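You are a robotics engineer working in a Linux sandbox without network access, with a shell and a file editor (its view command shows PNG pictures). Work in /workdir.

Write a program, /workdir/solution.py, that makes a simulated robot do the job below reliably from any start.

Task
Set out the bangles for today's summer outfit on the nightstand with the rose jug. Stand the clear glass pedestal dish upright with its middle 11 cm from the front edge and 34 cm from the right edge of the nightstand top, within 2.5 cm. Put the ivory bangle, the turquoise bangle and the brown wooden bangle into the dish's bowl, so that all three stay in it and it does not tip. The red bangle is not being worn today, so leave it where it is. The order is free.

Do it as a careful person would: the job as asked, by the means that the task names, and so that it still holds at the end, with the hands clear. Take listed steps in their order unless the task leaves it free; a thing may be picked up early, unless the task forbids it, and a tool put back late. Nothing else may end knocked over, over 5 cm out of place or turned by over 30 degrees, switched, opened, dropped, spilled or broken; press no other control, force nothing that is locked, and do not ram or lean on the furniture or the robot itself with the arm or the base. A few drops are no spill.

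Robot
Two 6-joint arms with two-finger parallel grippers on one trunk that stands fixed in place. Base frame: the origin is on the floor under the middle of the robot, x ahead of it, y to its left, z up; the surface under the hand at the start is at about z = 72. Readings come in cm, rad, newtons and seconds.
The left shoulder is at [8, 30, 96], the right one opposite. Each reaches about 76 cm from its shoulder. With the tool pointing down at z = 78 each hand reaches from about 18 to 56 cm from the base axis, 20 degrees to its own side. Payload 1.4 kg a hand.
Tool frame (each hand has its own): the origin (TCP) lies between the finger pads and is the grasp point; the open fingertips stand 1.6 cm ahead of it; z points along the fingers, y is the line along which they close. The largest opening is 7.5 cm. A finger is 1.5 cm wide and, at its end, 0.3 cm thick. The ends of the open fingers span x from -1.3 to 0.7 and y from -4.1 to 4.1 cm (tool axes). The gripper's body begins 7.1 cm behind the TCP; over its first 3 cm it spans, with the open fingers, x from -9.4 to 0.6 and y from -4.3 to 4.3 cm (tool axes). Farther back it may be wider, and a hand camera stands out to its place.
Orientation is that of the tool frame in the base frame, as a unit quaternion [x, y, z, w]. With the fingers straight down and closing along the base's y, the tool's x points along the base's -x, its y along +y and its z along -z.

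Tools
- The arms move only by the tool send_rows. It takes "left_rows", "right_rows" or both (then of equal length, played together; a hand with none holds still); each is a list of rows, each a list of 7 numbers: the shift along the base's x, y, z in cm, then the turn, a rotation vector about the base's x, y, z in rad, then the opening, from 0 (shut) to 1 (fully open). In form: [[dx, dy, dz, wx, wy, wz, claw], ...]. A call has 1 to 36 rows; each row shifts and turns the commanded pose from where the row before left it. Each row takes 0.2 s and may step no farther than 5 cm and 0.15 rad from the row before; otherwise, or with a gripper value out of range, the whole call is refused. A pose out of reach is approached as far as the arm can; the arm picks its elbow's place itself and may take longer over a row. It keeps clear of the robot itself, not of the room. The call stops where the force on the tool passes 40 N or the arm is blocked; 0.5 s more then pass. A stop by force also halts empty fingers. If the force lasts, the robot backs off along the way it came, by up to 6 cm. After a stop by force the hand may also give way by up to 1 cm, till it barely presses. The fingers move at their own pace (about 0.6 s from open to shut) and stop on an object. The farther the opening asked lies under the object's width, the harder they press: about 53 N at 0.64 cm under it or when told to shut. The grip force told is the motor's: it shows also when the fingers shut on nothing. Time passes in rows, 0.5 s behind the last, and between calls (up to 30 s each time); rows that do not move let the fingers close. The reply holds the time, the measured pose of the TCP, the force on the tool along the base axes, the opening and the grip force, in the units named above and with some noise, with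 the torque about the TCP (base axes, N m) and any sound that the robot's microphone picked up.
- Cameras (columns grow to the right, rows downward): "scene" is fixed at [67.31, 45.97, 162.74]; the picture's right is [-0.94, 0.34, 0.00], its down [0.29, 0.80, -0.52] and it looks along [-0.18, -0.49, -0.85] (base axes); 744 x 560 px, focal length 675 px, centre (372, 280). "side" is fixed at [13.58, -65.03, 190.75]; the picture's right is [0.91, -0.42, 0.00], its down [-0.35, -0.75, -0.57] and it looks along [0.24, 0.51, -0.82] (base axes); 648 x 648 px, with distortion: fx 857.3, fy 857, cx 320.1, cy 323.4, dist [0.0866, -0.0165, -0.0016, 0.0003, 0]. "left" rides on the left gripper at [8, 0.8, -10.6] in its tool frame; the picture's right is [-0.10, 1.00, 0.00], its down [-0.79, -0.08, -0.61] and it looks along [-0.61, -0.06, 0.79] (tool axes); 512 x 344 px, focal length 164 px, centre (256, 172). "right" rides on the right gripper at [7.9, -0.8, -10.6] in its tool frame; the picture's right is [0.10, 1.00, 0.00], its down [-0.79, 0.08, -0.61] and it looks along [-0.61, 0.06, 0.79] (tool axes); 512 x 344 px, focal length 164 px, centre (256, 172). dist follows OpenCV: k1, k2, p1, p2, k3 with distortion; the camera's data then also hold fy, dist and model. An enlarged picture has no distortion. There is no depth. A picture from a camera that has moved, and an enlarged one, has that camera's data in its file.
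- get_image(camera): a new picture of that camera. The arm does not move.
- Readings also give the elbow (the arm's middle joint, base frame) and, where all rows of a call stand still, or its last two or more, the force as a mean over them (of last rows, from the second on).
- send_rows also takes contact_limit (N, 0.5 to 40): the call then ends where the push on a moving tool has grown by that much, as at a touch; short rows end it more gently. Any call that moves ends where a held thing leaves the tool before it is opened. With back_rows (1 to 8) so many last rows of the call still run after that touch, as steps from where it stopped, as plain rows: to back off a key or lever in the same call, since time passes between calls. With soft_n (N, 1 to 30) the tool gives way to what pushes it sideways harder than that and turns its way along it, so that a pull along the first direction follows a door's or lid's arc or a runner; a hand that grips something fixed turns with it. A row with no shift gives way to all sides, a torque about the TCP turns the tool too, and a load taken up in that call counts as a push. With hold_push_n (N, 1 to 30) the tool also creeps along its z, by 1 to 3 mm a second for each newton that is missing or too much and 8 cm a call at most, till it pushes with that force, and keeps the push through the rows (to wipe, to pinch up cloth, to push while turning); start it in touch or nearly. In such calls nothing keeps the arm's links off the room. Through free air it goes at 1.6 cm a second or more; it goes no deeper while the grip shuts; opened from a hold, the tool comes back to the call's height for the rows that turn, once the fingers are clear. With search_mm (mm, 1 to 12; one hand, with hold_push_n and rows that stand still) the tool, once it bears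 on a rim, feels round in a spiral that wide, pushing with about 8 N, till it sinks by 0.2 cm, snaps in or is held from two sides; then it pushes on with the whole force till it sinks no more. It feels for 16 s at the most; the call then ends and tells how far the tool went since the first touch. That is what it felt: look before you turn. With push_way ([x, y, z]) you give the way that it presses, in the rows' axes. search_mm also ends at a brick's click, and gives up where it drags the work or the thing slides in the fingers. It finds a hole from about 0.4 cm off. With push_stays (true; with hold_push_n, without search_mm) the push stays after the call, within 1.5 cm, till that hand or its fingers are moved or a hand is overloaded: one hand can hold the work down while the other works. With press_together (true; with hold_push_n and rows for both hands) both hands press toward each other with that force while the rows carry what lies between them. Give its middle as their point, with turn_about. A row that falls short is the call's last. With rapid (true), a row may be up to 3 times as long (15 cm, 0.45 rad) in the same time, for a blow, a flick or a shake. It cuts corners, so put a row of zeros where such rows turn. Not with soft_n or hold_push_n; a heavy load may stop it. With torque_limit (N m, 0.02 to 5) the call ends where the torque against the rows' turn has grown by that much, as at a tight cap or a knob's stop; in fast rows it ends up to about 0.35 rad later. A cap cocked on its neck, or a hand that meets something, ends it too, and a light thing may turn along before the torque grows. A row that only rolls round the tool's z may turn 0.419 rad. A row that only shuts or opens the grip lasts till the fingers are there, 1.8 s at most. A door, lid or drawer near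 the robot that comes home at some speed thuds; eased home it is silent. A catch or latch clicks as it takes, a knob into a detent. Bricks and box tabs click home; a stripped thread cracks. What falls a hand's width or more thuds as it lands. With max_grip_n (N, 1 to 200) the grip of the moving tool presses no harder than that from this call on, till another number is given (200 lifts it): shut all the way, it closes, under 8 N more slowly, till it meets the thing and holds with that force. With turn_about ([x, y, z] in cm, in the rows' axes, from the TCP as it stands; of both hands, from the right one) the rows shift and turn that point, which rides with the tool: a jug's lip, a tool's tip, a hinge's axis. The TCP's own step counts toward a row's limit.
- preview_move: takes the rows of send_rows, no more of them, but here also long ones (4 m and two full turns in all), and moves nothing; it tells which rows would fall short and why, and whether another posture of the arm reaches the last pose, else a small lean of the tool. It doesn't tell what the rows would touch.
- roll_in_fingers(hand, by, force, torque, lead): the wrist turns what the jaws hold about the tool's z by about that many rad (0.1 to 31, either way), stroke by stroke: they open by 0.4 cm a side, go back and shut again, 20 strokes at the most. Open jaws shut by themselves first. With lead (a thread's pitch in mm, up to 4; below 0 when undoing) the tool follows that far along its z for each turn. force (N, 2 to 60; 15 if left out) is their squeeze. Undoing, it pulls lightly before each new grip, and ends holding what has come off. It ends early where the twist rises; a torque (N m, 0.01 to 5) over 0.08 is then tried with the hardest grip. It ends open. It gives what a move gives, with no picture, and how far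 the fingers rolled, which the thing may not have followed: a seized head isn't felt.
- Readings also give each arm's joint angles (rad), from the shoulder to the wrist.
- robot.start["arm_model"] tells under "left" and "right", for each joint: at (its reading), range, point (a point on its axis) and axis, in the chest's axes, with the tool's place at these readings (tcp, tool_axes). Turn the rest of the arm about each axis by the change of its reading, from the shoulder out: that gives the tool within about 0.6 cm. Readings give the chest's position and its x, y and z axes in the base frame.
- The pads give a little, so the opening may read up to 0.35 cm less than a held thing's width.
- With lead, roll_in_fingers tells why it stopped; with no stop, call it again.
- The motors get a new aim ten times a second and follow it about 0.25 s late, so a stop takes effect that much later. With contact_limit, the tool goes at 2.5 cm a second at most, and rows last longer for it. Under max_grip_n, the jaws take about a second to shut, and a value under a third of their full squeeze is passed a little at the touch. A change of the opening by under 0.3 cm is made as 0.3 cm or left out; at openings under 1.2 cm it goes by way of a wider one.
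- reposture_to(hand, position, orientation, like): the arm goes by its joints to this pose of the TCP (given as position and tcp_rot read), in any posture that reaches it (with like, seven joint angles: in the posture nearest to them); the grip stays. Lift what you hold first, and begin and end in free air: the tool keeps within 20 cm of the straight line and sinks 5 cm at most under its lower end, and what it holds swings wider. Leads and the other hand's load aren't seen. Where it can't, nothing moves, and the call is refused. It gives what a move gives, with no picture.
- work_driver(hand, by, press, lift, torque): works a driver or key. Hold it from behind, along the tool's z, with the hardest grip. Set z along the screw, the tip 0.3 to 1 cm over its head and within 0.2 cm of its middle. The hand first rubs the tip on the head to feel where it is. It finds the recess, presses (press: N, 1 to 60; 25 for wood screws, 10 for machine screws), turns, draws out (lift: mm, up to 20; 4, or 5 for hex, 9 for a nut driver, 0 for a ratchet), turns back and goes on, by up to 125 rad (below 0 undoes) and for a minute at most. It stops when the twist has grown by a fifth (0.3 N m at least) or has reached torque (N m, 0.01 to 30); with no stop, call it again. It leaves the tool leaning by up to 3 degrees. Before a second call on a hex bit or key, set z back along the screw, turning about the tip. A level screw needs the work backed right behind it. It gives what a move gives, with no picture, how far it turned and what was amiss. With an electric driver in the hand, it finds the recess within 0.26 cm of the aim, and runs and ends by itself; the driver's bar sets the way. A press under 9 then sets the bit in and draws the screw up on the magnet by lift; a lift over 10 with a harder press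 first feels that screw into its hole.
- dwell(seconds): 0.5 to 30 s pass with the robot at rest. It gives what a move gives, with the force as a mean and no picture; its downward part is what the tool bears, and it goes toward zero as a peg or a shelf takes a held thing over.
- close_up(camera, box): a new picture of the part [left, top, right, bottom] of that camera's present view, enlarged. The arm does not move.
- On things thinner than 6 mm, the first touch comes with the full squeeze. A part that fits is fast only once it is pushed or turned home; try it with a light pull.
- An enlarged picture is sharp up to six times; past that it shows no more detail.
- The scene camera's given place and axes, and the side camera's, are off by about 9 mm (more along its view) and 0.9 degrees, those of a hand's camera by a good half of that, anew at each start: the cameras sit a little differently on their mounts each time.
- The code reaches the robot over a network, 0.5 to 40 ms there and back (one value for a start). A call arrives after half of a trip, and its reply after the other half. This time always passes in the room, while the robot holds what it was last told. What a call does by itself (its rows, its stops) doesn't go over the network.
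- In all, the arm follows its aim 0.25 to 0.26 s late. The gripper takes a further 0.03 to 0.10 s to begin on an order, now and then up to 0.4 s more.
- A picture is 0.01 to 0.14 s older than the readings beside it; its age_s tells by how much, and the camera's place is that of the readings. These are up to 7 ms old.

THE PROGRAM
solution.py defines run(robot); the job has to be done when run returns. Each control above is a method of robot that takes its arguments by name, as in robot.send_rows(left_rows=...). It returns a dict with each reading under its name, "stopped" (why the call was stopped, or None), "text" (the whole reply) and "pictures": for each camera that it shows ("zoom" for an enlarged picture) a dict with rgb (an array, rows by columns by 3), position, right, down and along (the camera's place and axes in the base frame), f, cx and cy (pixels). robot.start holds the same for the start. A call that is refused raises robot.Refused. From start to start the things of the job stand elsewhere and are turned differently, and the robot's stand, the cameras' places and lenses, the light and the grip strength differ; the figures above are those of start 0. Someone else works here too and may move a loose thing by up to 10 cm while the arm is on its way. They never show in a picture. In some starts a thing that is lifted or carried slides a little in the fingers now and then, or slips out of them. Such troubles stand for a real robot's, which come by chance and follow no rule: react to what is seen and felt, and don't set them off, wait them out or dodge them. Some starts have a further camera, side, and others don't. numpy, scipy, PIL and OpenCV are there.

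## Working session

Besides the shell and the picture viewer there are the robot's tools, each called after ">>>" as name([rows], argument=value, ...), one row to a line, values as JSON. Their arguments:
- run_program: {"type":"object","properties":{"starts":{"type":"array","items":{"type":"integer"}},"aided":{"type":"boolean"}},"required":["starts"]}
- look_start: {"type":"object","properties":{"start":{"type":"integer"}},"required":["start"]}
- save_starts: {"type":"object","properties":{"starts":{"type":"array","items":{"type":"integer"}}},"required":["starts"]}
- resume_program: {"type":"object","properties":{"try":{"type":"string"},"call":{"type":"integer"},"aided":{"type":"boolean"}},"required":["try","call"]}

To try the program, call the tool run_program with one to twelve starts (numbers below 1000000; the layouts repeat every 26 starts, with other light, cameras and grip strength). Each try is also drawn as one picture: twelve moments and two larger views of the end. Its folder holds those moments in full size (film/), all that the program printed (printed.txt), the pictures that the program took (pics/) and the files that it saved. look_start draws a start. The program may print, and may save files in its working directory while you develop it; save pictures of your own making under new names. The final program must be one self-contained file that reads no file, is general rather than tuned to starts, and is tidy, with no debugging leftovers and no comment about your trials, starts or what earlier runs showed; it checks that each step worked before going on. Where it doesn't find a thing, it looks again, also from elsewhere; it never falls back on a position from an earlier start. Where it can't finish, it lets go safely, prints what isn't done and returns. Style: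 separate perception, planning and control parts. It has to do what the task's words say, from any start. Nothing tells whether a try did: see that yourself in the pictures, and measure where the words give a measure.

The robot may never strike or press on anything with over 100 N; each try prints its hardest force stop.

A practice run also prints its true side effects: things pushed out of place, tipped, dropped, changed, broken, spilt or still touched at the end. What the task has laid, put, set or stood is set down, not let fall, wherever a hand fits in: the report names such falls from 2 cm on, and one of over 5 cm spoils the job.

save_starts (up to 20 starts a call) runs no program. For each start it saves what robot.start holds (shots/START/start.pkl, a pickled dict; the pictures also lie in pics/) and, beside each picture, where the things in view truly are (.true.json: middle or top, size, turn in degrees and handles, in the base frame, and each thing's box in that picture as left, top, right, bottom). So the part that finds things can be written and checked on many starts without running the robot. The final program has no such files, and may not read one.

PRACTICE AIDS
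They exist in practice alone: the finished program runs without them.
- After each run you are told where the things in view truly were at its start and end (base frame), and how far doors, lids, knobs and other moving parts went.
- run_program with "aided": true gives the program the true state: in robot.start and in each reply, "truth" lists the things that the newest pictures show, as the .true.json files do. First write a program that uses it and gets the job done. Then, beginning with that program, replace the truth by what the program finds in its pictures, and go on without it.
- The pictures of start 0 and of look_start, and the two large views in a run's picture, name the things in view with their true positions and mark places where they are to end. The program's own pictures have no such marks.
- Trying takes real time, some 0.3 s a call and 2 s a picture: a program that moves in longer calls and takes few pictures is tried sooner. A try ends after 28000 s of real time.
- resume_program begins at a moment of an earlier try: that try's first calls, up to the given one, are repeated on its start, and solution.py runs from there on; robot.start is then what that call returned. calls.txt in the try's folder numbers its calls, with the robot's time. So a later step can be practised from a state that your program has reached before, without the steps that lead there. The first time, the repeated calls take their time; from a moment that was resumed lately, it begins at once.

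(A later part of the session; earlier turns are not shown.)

```bash
cd /workdir/dev && cat build.sh && wc -l src/*.py && cat src/a_head.py src/b_view.py src/c_shapes.py
```

```text
#!/bin/bash
cd /workdir/dev; cat src/*.py > lib.py
  108 src/a_head.py
  105 src/b_view.py
  116 src/c_shapes.py
  119 src/d_fit.py
  126 src/e_survey.py
  226 src/f_kin.py
  378 src/h_hand.py
 1178 total
"""Stands the glass pedestal dish on its place and lays three bangles into its bowl.

Perception fits the outlines of things of known shape to the pictures, which also corrects the
cameras' poses. Planning picks grasps and ways that keep clear of what was seen. Control moves
the soft arms by what the hand cameras measure. Lengths are in cm, angles in rad.
"""
import cv2
import numpy as np
from scipy import ndimage
from scipy.spatial.transform import Rotation

UP = np.array([0.0, 0.0, 1.0])
TOP_Z = 72.0
GOAL_FROM_FRONT, GOAL_FROM_RIGHT = 11.0, 34.0
WORN = ("ivory bangle", "turquoise bangle", "wooden bangle")


class Trouble(Exception):
    """A step did not work."""


# ==================================================================================== geometry

def norm(v):
    return np.linalg.norm(v, axis=-1)


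def unit(v):
    return v / np.maximum(norm(v), 1e-9)[..., None]


def turn(vector):
    return Rotation.from_rotvec(vector).as_matrix()


def turn_vector(matrix):
    return Rotation.from_matrix(matrix).as_rotvec()


def heading(angle):
    return np.stack([np.cos(angle), np.sin(angle), 0 * angle], -1)


def bearing(v):
    return np.arctan2(v[1], v[0])


def circle(count):
    return heading(np.linspace(0, 2 * np.pi, count, endpoint=False))


def steps(limit, step):
    count = round(limit / step)
    return step * np.arange(-count, count + 1)


def grid(*axes):
    return np.stack(np.meshgrid(*axes, indexing="ij"), -1).reshape(-1, len(axes))


def yaws(limit, step):
    return turn(steps(limit, step)[:, None] * UP)


def leans(limit, step):
    vectors = grid(steps(limit, step), steps(limit, step), [0])
    return turn(vectors[norm(vectors) < limit + 0.3 * step])


class Pose:
    """A place and axes, with what is expected of them and how firmly (3 shifts, 3 turns)."""

    def __init__(self, p=(0, 0, 0), R=None, spread=None):
        self.p = np.array(p, float)
        self.R = np.eye(3) if R is None else np.array(R, float)
        self.expect(spread)

    def expect(self, spread):
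        """Takes the present pose as the expected one. With no spread, a fit leaves it alone."""
        self.p0, self.R0 = self.p, self.R
        self.spread = None if spread is None else np.maximum(spread, 1e-4)

    def deviation(self):
        return np.r_[self.p - self.p0, turn_vector(self.R @ self.R0.T)]

    def nudge(self, step):
        self.p = self.p + step[:3]
        self.R = turn(step[3:]) @ self.R

    def to_world(self, points):
        return points @ self.R.T + self.p

    def to_own(self, points):
        return (points - self.p) @ self.R

    def __matmul__(self, other):
        return Pose(self.to_world(other.p), self.R @ other.R)

    def inverse(self):
        return Pose(-self.p @ self.R, self.R.T)

    def shifted(self, shift):
        return Pose(self.p + shift, self.R)

    def tilt(self):
        return np.arccos(min(abs(self.R[2, 2]), 1))


# ======================================================================== perception: pictures

def camera_pose(picture):
    axes = np.stack([picture["right"], picture["down"], picture["along"]], 1)
    return Pose(picture["position"], Rotation.from_matrix(axes).as_matrix())


def edge_quality(along, strength):
    """From 0 to 1: how well a gradient stands out of the grain and points the expected way."""
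    return (np.maximum(along, 0) ** 2 / (strength ** 2 + 3.0)) ** 3


class View:
    """A picture with its lens and its camera's pose.

    Edges are sought in a channel: "pale" and "vivid" for things that are paler or more vivid
    than what lies behind them, "any" for a change of colour either way.
    """

    def __init__(self, picture, camera):
        self.camera = camera
        self.rgb = np.asarray(picture["rgb"], np.float32)
        self.f = np.array([picture["f"], picture.get("fy", picture["f"])], float)
        self.centre = np.array([picture["cx"], picture["cy"]], float) - 0.5
        self.dist = picture.get("dist")
        self.size = np.array(self.rgb.shape[1::-1])
        self._slopes, self._maps = {}, {}

    def project(self, points):
        d = self.camera.to_own(points)
        n = np.where(d[..., 2:] > 0.5, d[..., :2] / np.maximum(d[..., 2:], 0.5), 9.0)
        if self.dist is not None:
            k1, k2, p1, p2, k3 = self.dist
            x, y = np.clip(n[..., 0], -1, 1), np.clip(n[..., 1], -1, 1)
            r = x * x + y * y
            g = 1 + r * (k1 + r * (k2 + r * k3))
            n = np.stack([x * g + 2 * p1 * x * y + p2 * (r + 2 * x * x),
                          y * g + p1 * (r + 2 * y * y) + 2 * p2 * x * y], -1)
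        return n * self.f + self.centre

    def shows(self, pixels):
        u, v = pixels[..., 0], pixels[..., 1]
        return (u > 2) & (v > 2) & (u < self.size[0] - 3) & (v < self.size[1] - 3)

    def across(self, normals):
        """The picture's direction across the edges that have these normals."""
        return unit((normals @ self.camera.R)[..., :2])

    def cm_per_pixel(self, point):
        return max(self.camera.to_own(point)[2], 3.0) / self.f[0]

    @staticmethod
    def sample(image, pixels):
        places = np.clip(pixels, -9, 9999).astype(np.float32).reshape(-1, pixels.shape[-2], 2)
        return cv2.remap(image, places, None, cv2.INTER_LINEAR).reshape(pixels.shape[:-1] + image.shape[2:])

    def slopes(self, channel):
        """A channel's gradient, in units of the picture's grain."""
        if channel not in self._slopes:
            red, green, blue = cv2.split(self.rgb)
            greys = {"pale": [0.3 * green + 0.7 * blue], "vivid": [self.rgb.max(2)], "any": [red, green, blue]}[channel]
            slopes = np.stack([np.dstack(np.gradient(cv2.GaussianBlur(np.sqrt(grey + 20), (0, 0), 1.2))[::-1])
                               for grey in greys])
            slopes = np.take_along_axis(slopes, norm(slopes).argmax(0)[None, :, :, None], 0)[0]
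            self._slopes[channel] = slopes / np.float32(max(np.percentile(norm(slopes), 35), 0.006))
        return self._slopes[channel]

    def edge_maps(self, channel, blur):
        """For each of 16 ways: how much better the edges near each pixel point that way than any other."""
        size = 2 * int(np.clip(round(blur), 1, 14)) + 1
        if (channel, size) not in self._maps:
            slopes = self.slopes(channel)
            strength = norm(slopes)
            disc = cv2.getStructuringElement(cv2.MORPH_ELLIPSE, (size, size))
            qualities = (edge_quality(-slopes @ way[:2], strength) for way in circle(16).astype(np.float32))
            maps = np.stack([cv2.dilate(cv2.blur(quality, (3, 3)), disc) for quality in qualities])
            if channel == "any":
                maps = np.maximum(maps, np.roll(maps, 8, 0))
            self._maps[channel, size] = maps - maps.mean(0)
        return self._maps[channel, size]

    def meet_edges(self, channel, blur, outlines, normals):
        """How well each of many moved copies of one outline lies on edges, give or take blur pixels."""
        way = np.round(bearing(self.across(normals).T) * 8 / np.pi).astype(int) % 16
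        pixels = self.project(outlines)
        u, v = np.moveaxis(np.clip(pixels + 0.5, 0, self.size - 1).astype(int), -1, 0)
        return (self.edge_maps(channel, blur)[way, v, u] * self.shows(pixels)).mean(-1)

    def measure_edges(self, channel, points, normals, reach):
        """For each outline point: how far along its normal the picture's edge lies, and its quality."""
        offsets = np.linspace(-reach, reach, 33)
        pixels = self.project(points[:, None] + offsets[:, None] * normals[:, None])
        slopes = self.sample(self.slopes(channel), pixels)
        along = -(slopes * self.across(normals)[:, None]).sum(-1)
        if channel == "any":
            along = np.abs(along)
        before, here, after = along[:, :-2], along[:, 1:-1], along[:, 2:]
        peaks = (here >= before) & (here > after)
        quality = (edge_quality(along, norm(slopes)) * self.shows(pixels))[:, 1:-1] * peaks
        best = (quality * np.abs(here) ** 0.3 * np.exp(-2 * (offsets[1:-1] / reach) ** 2)).argmax(1)
        at = np.arange(len(points)), best
        fine = 0.5 * (before - after)[at] / np.minimum((before - 2 * here + after)[at], -1e-6)
        return offsets[best + 1] + np.clip(fine, -0.5, 0.5) * (offsets[1] - offsets[0]), quality[at]


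# ========================================================================== perception: shapes
# outline(eye) gives the points of a shape's edges as seen from eye, and normals that are square
# to the lines of sight and point to the darker side. slack is how exact the outline is, and bulk
# lists the convex parts that the shape fills. All is in the shape's own frame.

def strokes(starts, ends, count):
    """Points spread along straight lines, and the lines' directions there."""
    runs = np.subtract(ends, starts)
    share = ((np.arange(count) + 0.5) / count)[:, None, None]
    return (starts + share * runs).reshape(-1, 3), np.tile(runs, (count, 1))


def sight_normals(points, tangents, toward, eye):
    normals = unit(np.cross(tangents, points - eye))
    return normals * np.sign((normals * toward).sum(-1, keepdims=True))


def lathe(profile, count=48):
    """The corners of a turned body, from its (radius, height) pairs."""
    return np.concatenate([radius * circle(count) + height * UP for radius, height in profile])


def octagon(depths, half, low, high, cut):
    """The corners of an octagonal slab in a photo frame that leans back along x."""
    side = [(half - cut, low), (half, low + cut), (half, high - cut), (half - cut, high)]
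    corners = [(depth, way * y, z) for depth in depths for y, z in side for way in (1, -1)]
    return np.array(corners) @ turn([0, 0.208, 0]).T + 0.27 * UP


class Solid:
    """A shape of convex parts, each as its corners, a number of outline points and 1 if pale, -1 if dark."""
    channel = "pale"

    def __init__(self, slack, parts, unseen=()):
        self.slack, self.parts = slack, parts
        self.bulk = [corners for corners, _, _ in parts] + list(unseen)

    def outline(self, eye):
        return tuple(map(np.concatenate, zip(*(self.part_outline(eye, *part) for part in self.parts))))

    @staticmethod
    def part_outline(eye, corners, count, shade):
        middle = corners.mean(0)
        sight = unit(middle - eye)
        side = unit(np.cross(sight, UP + [1e-3, 0, 0]))
        seen = (corners - eye) @ np.stack([side, np.cross(sight, side), sight], 1)
        flat = seen[:, :2] / np.maximum(seen[:, 2:], 0.5)
        loop = cv2.convexHull(flat.astype(np.float32), returnPoints=False).ravel()
        loop = np.r_[loop, loop[0]]
        lengths = np.r_[0, np.cumsum(norm(np.diff(flat[loop], axis=0)))]
        at = np.interp((np.arange(count) + 0.5) / count * lengths[-1], lengths, np.arange(len(loop)))
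        starts = corners[loop[at.astype(int)]]
        runs = corners[loop[at.astype(int) + 1]] - starts
        points = starts + runs * (at % 1)[:, None]
        return points, sight_normals(points, runs, shade * (points - middle), eye)


class Torus:
    """A bangle; its origin is its middle."""
    slack = 0.06

    def __init__(self, radius, tube, channel):
        self.radius, self.tube, self.channel = radius, tube, channel
        self.bulk = [lathe([(radius + tube, -tube), (radius + tube, tube)])]

    def outline(self, eye):
        radial = circle(40)
        core = self.radius * radial
        normals = unit(np.cross(np.cross(UP, radial), eye - core))
        normals = np.concatenate([normals, -normals])
        return np.concatenate([core, core]) + self.tube * normals, normals


class Corner:
    """The front and the right edge of the nightstand's top; they run along its y and its x."""
    channel, slack, bulk = "pale", 0.15, []
    MOULDING = 0.3

    def outline(self, eye):
        front = strokes([[-self.MOULDING, 2, 0]], [[-self.MOULDING, 66, 0]], 48)
        right = strokes([[2, 0, 0]], [[36, 0, 0]], 32)
        points, tangents = map(np.concatenate, zip(front, right))
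        return points, sight_normals(points, tangents, [20, 30, 0] - points, eye)


class Fingers:
    """The edges of the two fingers in the tool's frame, at one opening."""
    channel, slack = "any", 0.04
    LINES = ([[0.85, 0.17, 1.38], [0.84, 0.61, -1.39], [0.87, 2.0, -4.88]],
             [[0.66, -0.1, 0.0], [0.58, 0.4, -5.2]],
             [[-0.4, 0.0, 1.3], [-1.64, 0.01, 0.53], [-2.87, 0.07, -1.43]])

    def __init__(self, gap):
        pieces = np.array([pair for line in self.LINES for pair in zip(line, line[1:])]) + [0, gap / 2, 0]
        pieces = np.concatenate([pieces, pieces * [1, -1, 1]])
        self.points, self.tangents = strokes(pieces[:, 0], pieces[:, 1], 10)

    def outline(self, eye):
        return self.points, unit(np.cross(self.tangents, self.points - eye))


RIM_RADIUS, RIM_HEIGHT, WALL_SLOPE = 5.38, 12.79, 1.01
BOWL = [(1.2, 7.83), (1.72, 8.1), (2.24, 8.46), (2.77, 8.92), (3.29, 9.48), (3.81, 10.14), (4.33, 10.91),
        (4.86, 11.79), (RIM_RADIUS, RIM_HEIGHT)]
DISH = Solid(0.08, [(lathe(BOWL), 56, 1), (lathe([(3.15, 0), (3.15, 0.44)]), 40, 1)], [lathe([(1, 0), (1, 8)])])
PHOTO_FRAME = Solid(0.15, [(octagon((0, 1.27), 7.25, 0, 18.93, 3.4), 48, 1),
                           (octagon((0.52,), 3.9, 3.46, 15.47, 1.53), 24, -1)],
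                    [np.array([(x, y, z) for x, z in ((1.5, 0), (9.5, 0), (4, 13)) for y in (-2, 2)])])
JUG = Solid(0.2, [(lathe([(2.8, 0.3), (4.8, 2.5), (5.7, 4.5), (5.25, 6.5), (4.15, 8.5)]), 40, 1),
                  (lathe([(4.42, 14.0)]), 24, -1)], [lathe([(4.2, 8.5), (5.5, 14), (3, 16.5)])])
LAMP = Solid(0.2, [(lathe([(5.15, 0.2), (6.85, 2.5), (7.25, 5.5), (6.73, 8.5), (5.42, 11.5), (2.9, 14.5)]), 40, 1),
                   (lathe([(8.7, 17.55), (8.25, 34.8)]), 48, 1)])
BANGLE, LIFTED_BANGLE = Torus(3.35, 0.55, "vivid"), Torus(3.35, 0.55, "any")
BANGLES = {**dict.fromkeys(WORN, BANGLE), "red bangle": Torus(3.56, 0.65, "vivid")}
```

```bash
cd /workdir/dev && cat src/d_fit.py src/e_survey.py
```

```text
# ========================================================================= perception: fitting

class Thing(Pose):
    """A shape at a pose."""

    def __init__(self, shape, p=(0, 0, 0), R=None, spread=None):
        super().__init__(p, R, spread)
        self.shape = shape

    def outline(self, view):
        points, normals = self.shape.outline(self.to_own(view.camera.p))
        return self.to_world(points), normals @ self.R.T

    def edges(self, view, reach):
        """Its outline in a view, the measured offsets from it, their quality and their error."""
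        points, normals = self.outline(view)
        error = np.hypot(self.shape.slack, 0.5 * view.cm_per_pixel(points.mean(0)))
        offsets, quality = view.measure_edges(self.shape.channel, points, normals, max(reach, 3 * error))
        return points, normals, offsets, quality, error

    def support(self, view):
        """The share of its outline that the view confirms."""
        _, _, offsets, quality, error = self.edges(view, 0)
        return float(np.mean(quality * np.exp(-0.5 * (offsets / (1.3 * error)) ** 2)))

    def confirmation(self, views):
        """Its support in the two views that show it best."""
        return np.mean(sorted(map(self.support, views))[-2:])


def fit(sightings, reaches=(0.8, 0.6, 0.4, 0.3, 0.2), cameras=True):
    """Moves the loose ones among the things and cameras till the outlines lie on the pictures' edges.

    sightings is a list of (thing, view); reaches tells how far each round looks for edges.
    """
    poses = [thing for thing, _ in sightings] + [view.camera for _, view in sightings if cameras]
    loose = list(dict.fromkeys(pose for pose in poses if pose.spread is not None))
    if not loose:
        return
    firmness = np.concatenate([pose.spread for pose in loose]) ** -2.0
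    for reach in reaches:
        rows, data = [], []
        for thing, view in sightings:
            points, normals, offsets, quality, error = thing.edges(view, reach)
            block = np.zeros((len(points), len(loose), 6))
            for pose, sign in ((thing, 1), (view.camera, -1)):
                if pose in loose:
                    block[:, loose.index(pose)] = sign * np.hstack([normals, np.cross(points - pose.p, normals)])
            rows.append(block.reshape(len(points), -1))
            data.append(np.stack([offsets, quality, np.full(len(points), error)]))
        rows, (offsets, quality, error) = np.concatenate(rows), np.concatenate(data, 1)
        pull = firmness * np.concatenate([pose.deviation() for pose in loose])
        step = np.zeros(len(firmness))
        for width in (0.8, 0.5, 0.3, 0.2):
            scale = np.maximum(width * reach, 2 * error)
            weighted = rows.T * (0.5 * quality / error ** 2 / (1 + ((offsets - rows @ step) / scale) ** 2) ** 2)
            step = np.linalg.solve(weighted @ rows + np.diag(firmness), weighted @ offsets - pull)
        for pose, part in zip(loose, step.reshape(-1, 6)):
            pose.nudge(part)


def search(shape, views, places, axes, spread, slop, count, pivot=(0, 0, 0)):
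    """Tries a shape at all places and with all axes; gives the best tries, fitted, the best first.

    pivot is the point of the shape that is put at the places; slop is about their spacing.
    """
    scores = np.zeros((len(axes), len(places)))
    cells = np.unique((places - places.min(0)) // 8, axis=0, return_inverse=True)[1].ravel()
    for view in views:
        blur = slop / view.cm_per_pixel(places.mean(0))
        for cell, k in np.ndindex(cells.max() + 1, len(axes)):
            block = places[cells == cell]
            points, normals = Thing(shape, block.mean(0) - axes[k] @ pivot, axes[k]).outline(view)
            outlines = points + (block - block.mean(0))[:, None]
            scores[k, cells == cell] += view.meet_edges(shape.channel, blur, outlines, normals)
    found = []
    for _ in range(count):
        k, at = np.unravel_index(scores.argmax(), scores.shape)
        scores[:, norm(places - places[at]) < 4 * slop] = -np.inf
        found.append(Thing(shape, places[at] - axes[k] @ pivot, axes[k], spread))
        fit([(found[-1], view) for view in views], slop * np.array([1.6, 1.2, 0.8, 0.6]), cameras=False)
    return sorted(found, key=lambda thing: -sum(map(thing.support, views)))


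def align(view, things):
    """Corrects a view's camera by things whose places are known."""
    camera, span = view.camera, 2.5 * view.camera.spread[3]
    vectors = grid(steps(span, span / 6), steps(span, span / 6), steps(span, span / 3)) @ camera.R.T
    turns, scores = turn(vectors), -0.5 * (norm(vectors) / span) ** 2
    for thing in things:
        points, normals = thing.outline(view)
        outlines = (points - camera.p) @ turns + camera.p
        scores += len(points) * view.meet_edges(thing.shape.channel, 0.12 * span * view.f[0], outlines, normals)
    camera.R = turns[scores.argmax()] @ camera.R
    fit([(thing, view) for thing in things], (1.2, 0.8, 0.6, 0.4))


def find_mount(pictures, gaps, nominal):
    """Where a hand's camera truly sits in the tool's frame, and how well the fingers confirm that."""
    mount = Pose(nominal.p, nominal.R, [0.6] * 3 + [0.005] * 3)
    sightings = [(Thing(Fingers(gap)), View(picture, mount)) for picture, gap in zip(pictures, gaps)]
    shifts = grid(steps(1.5, 0.1), steps(1.5, 0.1), steps(2.4, 0.16)) @ mount.R.T
    scores = np.zeros(len(shifts))
    for fingers, view in sightings:
        points, normals = fingers.outline(view)
        scores += view.meet_edges("any", 0.08 / view.cm_per_pixel(fingers.p), points - shifts[:, None], normals)
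    mount.p = mount.p + shifts[scores.argmax()]
    fit(sightings, (0.3, 0.2, 0.15, 0.15))
    return Pose(mount.p, mount.R), min(fingers.support(view) for fingers, view in sightings)


def find_held(thing, view):
    """A held thing as it now sits in the fingers. It and the view's camera are in the tool's frame."""
    grip = np.array([0, 0, 1.0])
    places = grip + grid(steps(1.2, 0.3), steps(0.3, 0.3), steps(1.2, 0.3))
    return search(thing.shape, [view], places, thing.R @ leans(0.6, 0.12), [0.5] * 3 + [0.1] * 3, 0.2, 3,
                  thing.to_own(grip))[0]


# ======================================================================= perception: the scene

ON_TOP = [1, 1, 0.04, 0, 0, 0]
TOP_PLACES = grid(np.arange(28, 82, 0.7), np.arange(-50, 50, 0.7), [TOP_Z])
STANDING = {
    "nightstand": (CORNER, grid(np.arange(20, 54, 0.6), np.arange(-58, -18, 0.6), [TOP_Z]), yaws(0.125, 0.025)),
    "photo frame": (PHOTO_FRAME, TOP_PLACES, yaws(0.6, 0.15)),
    "jug": (JUG, TOP_PLACES, yaws(0, 1)),
    "lamp": (LAMP, TOP_PLACES, yaws(0, 1)),
    "dish": (DISH, TOP_PLACES, yaws(0, 1)),
}
CONFIRMED = 0.35


def colour_of(bangle, view):
    """The name of the bangle whose colour shows within this outline."""
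    pixels = view.project(bangle.to_world(bangle.shape.radius * circle(40)))
    red, green, blue = np.median(view.sample(view.rgb, pixels)[view.shows(pixels)], 0) + 1
    if green > 1.25 * red:
        return "turquoise bangle"
    if min(red, green, blue) > 0.68 * max(red, green, blue):
        return "ivory bangle"
    return "wooden bangle" if green - blue > 0.18 * (red - min(green, blue)) else "red bangle"


def spot_bangles(views):
    """The bangles that lie on the top, by name, each from the view that places it best."""
    places = grid(np.arange(24, 80, 0.45), np.arange(-52, 52, 0.45), [TOP_Z + BANGLE.tube])
    spotted = []
    for view in views:
        for ring in search(BANGLE, [view], places, yaws(0, 1), [1.5] * 3 + [0.06] * 3, 0.4, 8):
            support, sight = ring.support(view), ring.p0 - view.camera.p
            if support > 0.42:
                error = 0.5 + view.camera.spread[3] * (sight @ sight) / max(-sight[2], 1)
                spotted.append(((support - 0.3) / error, colour_of(ring, view), ring.p0))
    return {name: Thing(BANGLES[name], [x, y, TOP_Z + BANGLES[name].tube])
            for _, name, (x, y, _) in sorted(spotted, key=lambda entry: entry[0])}


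class Scene:
    """What is known of the nightstand and the things on it."""

    def __init__(self):
        self.things = {}
        self.in_bowl = {}

    @property
    def goal(self):
        return self.things["nightstand"].to_world(np.array([GOAL_FROM_FRONT, GOAL_FROM_RIGHT, 0]))

    def dish_error(self):
        return norm((self.things["dish"].p - self.goal)[:2])

    def missing(self):
        return [name for name in (*STANDING, *WORN) if name not in self.things and name not in self.in_bowl]

    def pile_height(self):
        """How high the bangles in the bowl reach above the dish's foot."""
        return max([ring.p[2] + 0.5 * BANGLE.radius * np.sin(ring.tilt()) + BANGLE.tube
                    for ring in self.in_bowl.values()], default=0)

    def update(self, views):
        """Checks the known things against these views, and seeks those that are not where they were."""
        known = dict(self.things)
        if known:
            for view in views:
                align(view, known.values())
            self.things = {name: thing for name, thing in known.items()
                           if name == "nightstand" or thing.confirmation(views) > CONFIRMED}
        if not all(name in self.things for name in BANGLES):
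            self.things = {**spot_bangles(views), **self.things}
        if not known:
            for view in views:
                align(view, self.things.values())
        self.refit(views, known)
        for name, (shape, places, axes) in STANDING.items():
            if name not in self.things:
                thing = search(shape, views, places, axes, ON_TOP[:5] + [0.1 * (len(axes) > 1)], 0.5, 4)[0]
                if thing.confirmation(views) > CONFIRMED:
                    self.things[name] = thing
                    self.refit(views, known)
                elif name in known and name != "dish":
                    self.things[name] = known[name]
        for name in BANGLES:
            if name in self.things and self.things[name].confirmation(views) < CONFIRMED:
                del self.things[name]
        self.in_bowl = {name: ring for name, ring in self.in_bowl.items() if name not in self.things}

    def refit(self, views, known):
        """Fits the cameras and the things together; landmarks that are known already stay put."""
        for name, thing in self.things.items():
            if thing is not known.get(name) or name in ("dish", *WORN):
                thing.expect(ON_TOP[:5] + [0.1 * (thing.shape in (CORNER, PHOTO_FRAME))])
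        fit([(thing, view) for thing in self.things.values() for view in views], (1.0, 0.7, 0.5, 0.4, 0.3))
        for thing in self.things.values():
            thing.expect(None)

    def track(self, name, whole, close):
        """Measures a thing and a hand's camera from nearby; tells whether the thing is about where it was."""
        old = self.things[name]
        places = old.p + grid(steps(2, 0.25), steps(2, 0.25), [0])
        thing = search(old.shape, [close], places, [old.R], [0.3] * 3 + [0.02] * 3, 0.25, 2)[0]
        whole.camera.p = whole.camera.p + (old.p - thing.p) * UP
        thing = Thing(old.shape, [*thing.p[:2], old.p[2]], old.R, [0.5, 0.5, 0.04, 0, 0, 0])
        thing.p0 = old.p
        fit([(thing, close)] + [(other, whole) for other in self.things.values() if other is not old],
            (0.5, 0.4, 0.3, 0.2))
        thing.expect(None)
        if thing.support(close) < CONFIRMED:
            return False
        self.things[name] = thing
        return True

    def find_in_bowl(self, name, views):
        """Seeks a bangle on top of what lies in the bowl; tells whether it is there."""
        dish = self.things["dish"]
        low = max(self.pile_height() + 0.2, RIM_HEIGHT - 2.2)
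        places = dish.p + grid(steps(1.8, 0.3), steps(1.8, 0.3), low + np.arange(0, 2, 0.3))
        for ring in search(LIFTED_BANGLE, views, places, leans(0.45, 0.15), [0.5] * 3 + [0.1] * 3, 0.2, 4):
            best = max(views, key=ring.support)
            if ring.support(best) > CONFIRMED and colour_of(ring, best) == name:
                self.in_bowl[name] = ring.shifted(-dish.p)
                return True
        return False
```

```bash
cd /workdir/dev && cat src/f_kin.py
```

```text
# ==================================================================================== planning

def tool_axes(azimuth, pitch):
    """The tool's axes when it points down and leans out toward azimuth by pitch."""
    z = np.sin(pitch) * heading(azimuth) - np.cos(pitch) * UP
    y = heading(azimuth + np.pi / 2)
    return np.stack([np.cross(y, z), y, z], 1)


def upright(tool, held):
    """The least turn of the tool's axes with which a held thing is level."""
    normal = (tool @ held).R[:, 2]
    axis = np.cross(normal * np.sign(normal[2]), UP)
    return turn(unit(axis) * np.arcsin(min(norm(axis), 1))) @ tool.R


def placing(tool, held, place):
    """The pose, turned about as tool is, that holds a thing level with its origin at place."""
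    axes = upright(tool, held)
    return Pose(place - axes @ held.p, axes)


class Kinematics:
    """An arm's joints, from the model that the robot tells."""

    def __init__(self, start, side):
        model = start["arm_model"][side]
        chest = Pose(start["chest position"], np.array(start["chest axes"]).T)
        live = [i for i, (low, high) in enumerate(model["range"]) if high > low]
        self.rest = np.array(model["at"])[live]
        self.range = np.array(model["range"])[live] + [0.06, -0.06]
        self.points = chest.to_world(np.array(model["point"])[live])
        self.axes = unit(np.array(model["axis"])[live] @ chest.R.T)
        self.tool = chest @ Pose(model["tcp"], Rotation.from_matrix(np.array(model["tool_axes"]).T).as_matrix())
        self.base = self.points[0]

    def forward(self, angles):
        """The tool's pose, and each joint's point and axis."""
        link, points, axes = Pose(), [], []
        for point, axis, rotation in zip(self.points, self.axes, turn(self.axes * (angles - self.rest)[:, None])):
            points.append(link.to_world(point))
            axes.append(link.R @ axis)
            link = link @ Pose(point - rotation @ point, rotation)
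        return link @ self.tool, np.array(points), np.array(axes)

    def inverse(self, pose):
        """Joint angles for a pose, or None where it is out of reach."""
        angles = self.rest
        for _ in range(30):
            tool, points, axes = self.forward(angles)
            error = np.r_[pose.p - tool.p, 20 * turn_vector(pose.R @ tool.R.T)]
            if norm(error) < 0.05:
                return angles
            jacobian = np.vstack([np.cross(axes, tool.p - points).T, 20 * axes.T])
            step = np.linalg.solve(jacobian.T @ jacobian + np.eye(len(angles)), jacobian.T @ error)
            angles = np.clip(angles + step * min(1, 0.4 / np.abs(step).max()), *self.range.T)
        return None

    def reaches(self, pose):
        """Whether a pose is in reach, with some to spare for the soft joints."""
        spare = 2 * heading(bearing(pose.p - self.base)) + 2 * UP
        return self.inverse(pose.shifted(spare)) is not None and self.inverse(pose) is not None


# Balls (x, y, z, radius) that fill the half open hand, its wrist and its camera, in the tool's frame.
HAND_BALLS = np.array(
    [(x, way * y, z, radius) for way in (1, -1) for x, y, z, radius in (
        (0, 1.8, 0.8, 1.0), (-0.9, 1.8, -1.5, 1.8), (-1.8, 2.2, -4.6, 2.6), (-6.0, 2.2, -5.4, 2.6),
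        (-1.6, 2.2, -8.6, 2.8), (-7.2, 2.2, -8.6, 2.8))]
    + [(-4.3, 0, -12, 3.6), (-4.3, 0, -16, 3.6), (-4.3, 0, -21, 4.8), (-9.5, 0, -20.5, 5),
       (3.5, 0, -12, 1.8), (8.8, 0, -11.6, 2.6)])
LOAD_POINTS = {DISH: lathe([(RIM_RADIUS, RIM_HEIGHT), (3.5, 9.7), (3.15, 0)], 14),
               LIFTED_BANGLE: lathe([(BANGLE.radius + BANGLE.tube, -0.3)], 14)}


def balls(held=None):
    """The hand's balls, with those of a thing that it holds."""
    if held is None:
        return HAND_BALLS
    points = held.to_world(LOAD_POINTS[held.shape])
    return np.vstack([HAND_BALLS, np.c_[points, np.full(len(points), 0.3)]])


class Room:
    """How far each place is from the things on the top and from the wall behind them."""
    CELL, LOW, SIZE = 0.75, np.array([12, -66, 70.0]), np.array([110, 176, 76])
    MARGIN = 4.0

    def __init__(self, scene, *without):
        random = np.random.default_rng(0)
        free, wall = np.ones(self.SIZE, bool), 0
        for name, thing in scene.things.items():
            for corners in thing.shape.bulk:
                ends = corners[random.integers(len(corners), size=(2, 3000))]
                points = thing.to_world(strokes(*ends, 12)[0])
                cells = np.clip(np.round((points - self.LOW) / self.CELL).astype(int), 0, self.SIZE - 1)
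                wall = max(wall, cells[:, 0].max() + 4)
                if name not in without:
                    free[tuple(cells.T)] = False
        free[min(wall, self.SIZE[0] - 1):] = False
        self.distances = self.CELL * ndimage.distance_transform_edt(free)

    def distance(self, points):
        cells = np.moveaxis((points - self.LOW) / self.CELL, -1, 0)
        return ndimage.map_coordinates(self.distances, cells, order=1, mode="nearest")

    def clearance(self, body, places, axes):
        return (self.distance(places[..., None, :] + body[:, :3] @ np.swapaxes(axes, -1, -2)) - body[:, 3]).min(-1)

    def crowding(self, clearance):
        return np.maximum(self.MARGIN - clearance, 0) ** 2 + 20 * np.maximum(1 - clearance, 0)

    def way(self, body, start, end, rise):
        """Poses that lead from start to end clear of the things, with the way's cost and least clearance.

        The way stays between the heights of its ends, or at most rise above them.
        """
        random = np.random.default_rng(0)
        share = np.linspace(0, 1, 31)
        blend = np.maximum(1 - np.abs(3 * share[:, None] - np.arange(4)), 0)
        axes = turn(share[:, None] * turn_vector(end.R @ start.R.T)) @ start.R
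        low, high = np.minimum(start.p, end.p) - [4, 14, 0], np.maximum(start.p, end.p) + [1, 14, rise]
        best = np.linspace(start.p, end.p, 4)
        for width in 9 * 0.7 ** np.arange(9):
            tries = np.repeat(best[None], 160, 0)
            tries[1:, 1:3] = np.clip(tries[1:, 1:3] + width * random.normal(size=(159, 2, 3)), low, high)
            places = blend @ tries
            clearance = self.clearance(body, places, axes)
            lengths = norm(np.diff(places, axis=1))
            crowding = self.crowding(clearance[:, 1:-1])
            costs = (lengths[:, 1:] * (1 + crowding)).sum(1) + 3 * crowding.max(1) + 3 * lengths.max(1)
            best = tries[costs.argmin()]
        return [Pose(best[k], axes[10 * k]) for k in (1, 2, 3)], costs.min(), clearance[costs.argmin()].min()


class Grasp:
    """A hand's plan for one thing: its pose at taking and at leaving it, and the way out of the first."""

    def __init__(self, key, hand, take, leave, out, cost):
        self.key, self.hand, self.take, self.leave, self.out, self.cost = key, hand, take, leave, out, cost


def dish_grasps(scene, hand):
    """Pinches of the rim at a side, with the fingers flat on the bowl's wall."""
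    dish, base = scene.things["dish"], hand.kinematics.base
    depth = 1.3 if scene.in_bowl else 1.9
    radial = bearing(dish.p - base)
    for around, lean, way in grid([0.6, 0.8, 1.0, 1.2, 1.4], [0.35, 0.6, 0.85], [1, -1]):
        outward = heading(radial + np.pi + way * around)
        down = -np.cos(WALL_SLOPE) * outward - np.sin(WALL_SLOPE) * UP
        y = way * (np.cos(WALL_SLOPE) * UP - np.sin(WALL_SLOPE) * outward)
        z = np.cos(lean) * down + np.sin(lean) * way * np.cross(UP, outward)
        tips = dish.p + (RIM_RADIUS - 0.13) * outward + (RIM_HEIGHT - 0.1) * UP + depth * down
        take = Pose(tips - 1.6 * z, np.stack([np.cross(y, z), y, z], 1))
        swing = turn((bearing(scene.goal - base) - radial) * UP)
        leave = Pose(scene.goal + swing @ (take.p - dish.p), swing @ take.R)
        cost = 4 * abs(around - 1) + 8 * abs(lean - 0.5)
        yield Grasp((hand.side, around, lean, way), hand, take, leave, -z, cost)


def bangle_grasps(scene, hand, name, place):
    """Pinches of the band at a side, with one finger inside and the tips on the top."""
    ring, base = scene.things[name], hand.kinematics.base
    for pitch, aside, way in grid([0.3, 0.42, 0.54, 0.66], steps(0.8, 0.4), [1, -1]):
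        poses = []
        for middle, azimuth in ((ring.p, bearing(ring.p - base) + aside), (place, bearing(place - base))):
            axes = tool_axes(azimuth, pitch)
            height = 0.5 * np.sin(pitch) + 1.6 * np.cos(pitch) - BANGLE.tube
            poses.append(Pose(middle + way * BANGLE.radius * axes[:, 1] - 0.5 * heading(azimuth) + height * UP, axes))
        cost = 12 * abs(pitch - 0.3) + 4 * abs(aside) + 0.2 * norm(ring.p - base)
        yield Grasp((hand.side, pitch, aside, way), hand, *poses, UP, cost)


def workable(grasps, taking, leaving, count):
    """The best few grasps that are in reach and keep clear; taking and leaving are rooms."""
    rated = []
    for grasp in grasps:
        poses = [(room, pose.shifted(back * grasp.out))
                 for room, pose in ((taking, grasp.take), (leaving, grasp.leave)) for back in (0, 4, 8)]
        clearance = np.array([room.clearance(HAND_BALLS, pose.p, pose.R) for room, pose in poses])
        if clearance.min() > 0.3:
            grasp.cost += taking.crowding(clearance).sum()
            rated.append((grasp, [pose for _, pose in poses]))
    found = []
    for grasp, poses in sorted(rated, key=lambda entry: entry[0].cost):
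        if len(found) < count and all(grasp.hand.kinematics.reaches(grasp.hand.as_read(pose)) for pose in poses):
            found.append(grasp)
    return found


def plan_dish(scene, hands, barred):
    room = Room(scene, "dish")
    grasps = [grasp for hand in hands for grasp in dish_grasps(scene, hand) if grasp.key not in barred]
    rated = []
    for grasp in workable(grasps, room, room, 6):
        held = grasp.take.inverse() @ scene.things["dish"]
        _, cost, clearance = room.way(balls(Thing(DISH, held.p, held.R)), grasp.take.shifted(DISH_LIFT * UP),
                                      grasp.leave.shifted(DISH_LIFT * UP), 0)
        if clearance > 0.3:
            rated.append((grasp.cost + 0.3 * cost, grasp))
    if not rated:
        raise Trouble("no hand can take the dish to its place")
    return min(rated, key=lambda entry: entry[0])[1]


def plan_bangle(scene, hands, barred, name, place):
    grasps = [grasp for hand in hands for grasp in bangle_grasps(scene, hand, name, place) if grasp.key not in barred]
    found = workable(grasps, Room(scene, name), Room(scene, name, "dish"), 1)
    if not found:
        raise Trouble(f"no hand can take the {name}")
    return found[0]


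def free_place(scene, near, *without):
    """Where a bangle can lie, close to near and out of the way of the dish."""
    top = scene.things["nightstand"]
    width = max(top.to_own(thing.p)[1] for thing in scene.things.values())
    places = top.to_world(grid(np.arange(6, 17.0), np.arange(7, width + 1), [BANGLE.tube]))
    room = Room(scene, *without)
    tight = np.maximum(7 - room.distance(places), 0) + np.maximum(13 - norm(places - scene.goal), 0)
    return places[(20 * tight + norm((places - near)[:, :2])).argmin()]


DISH_LIFT = 1.4
```

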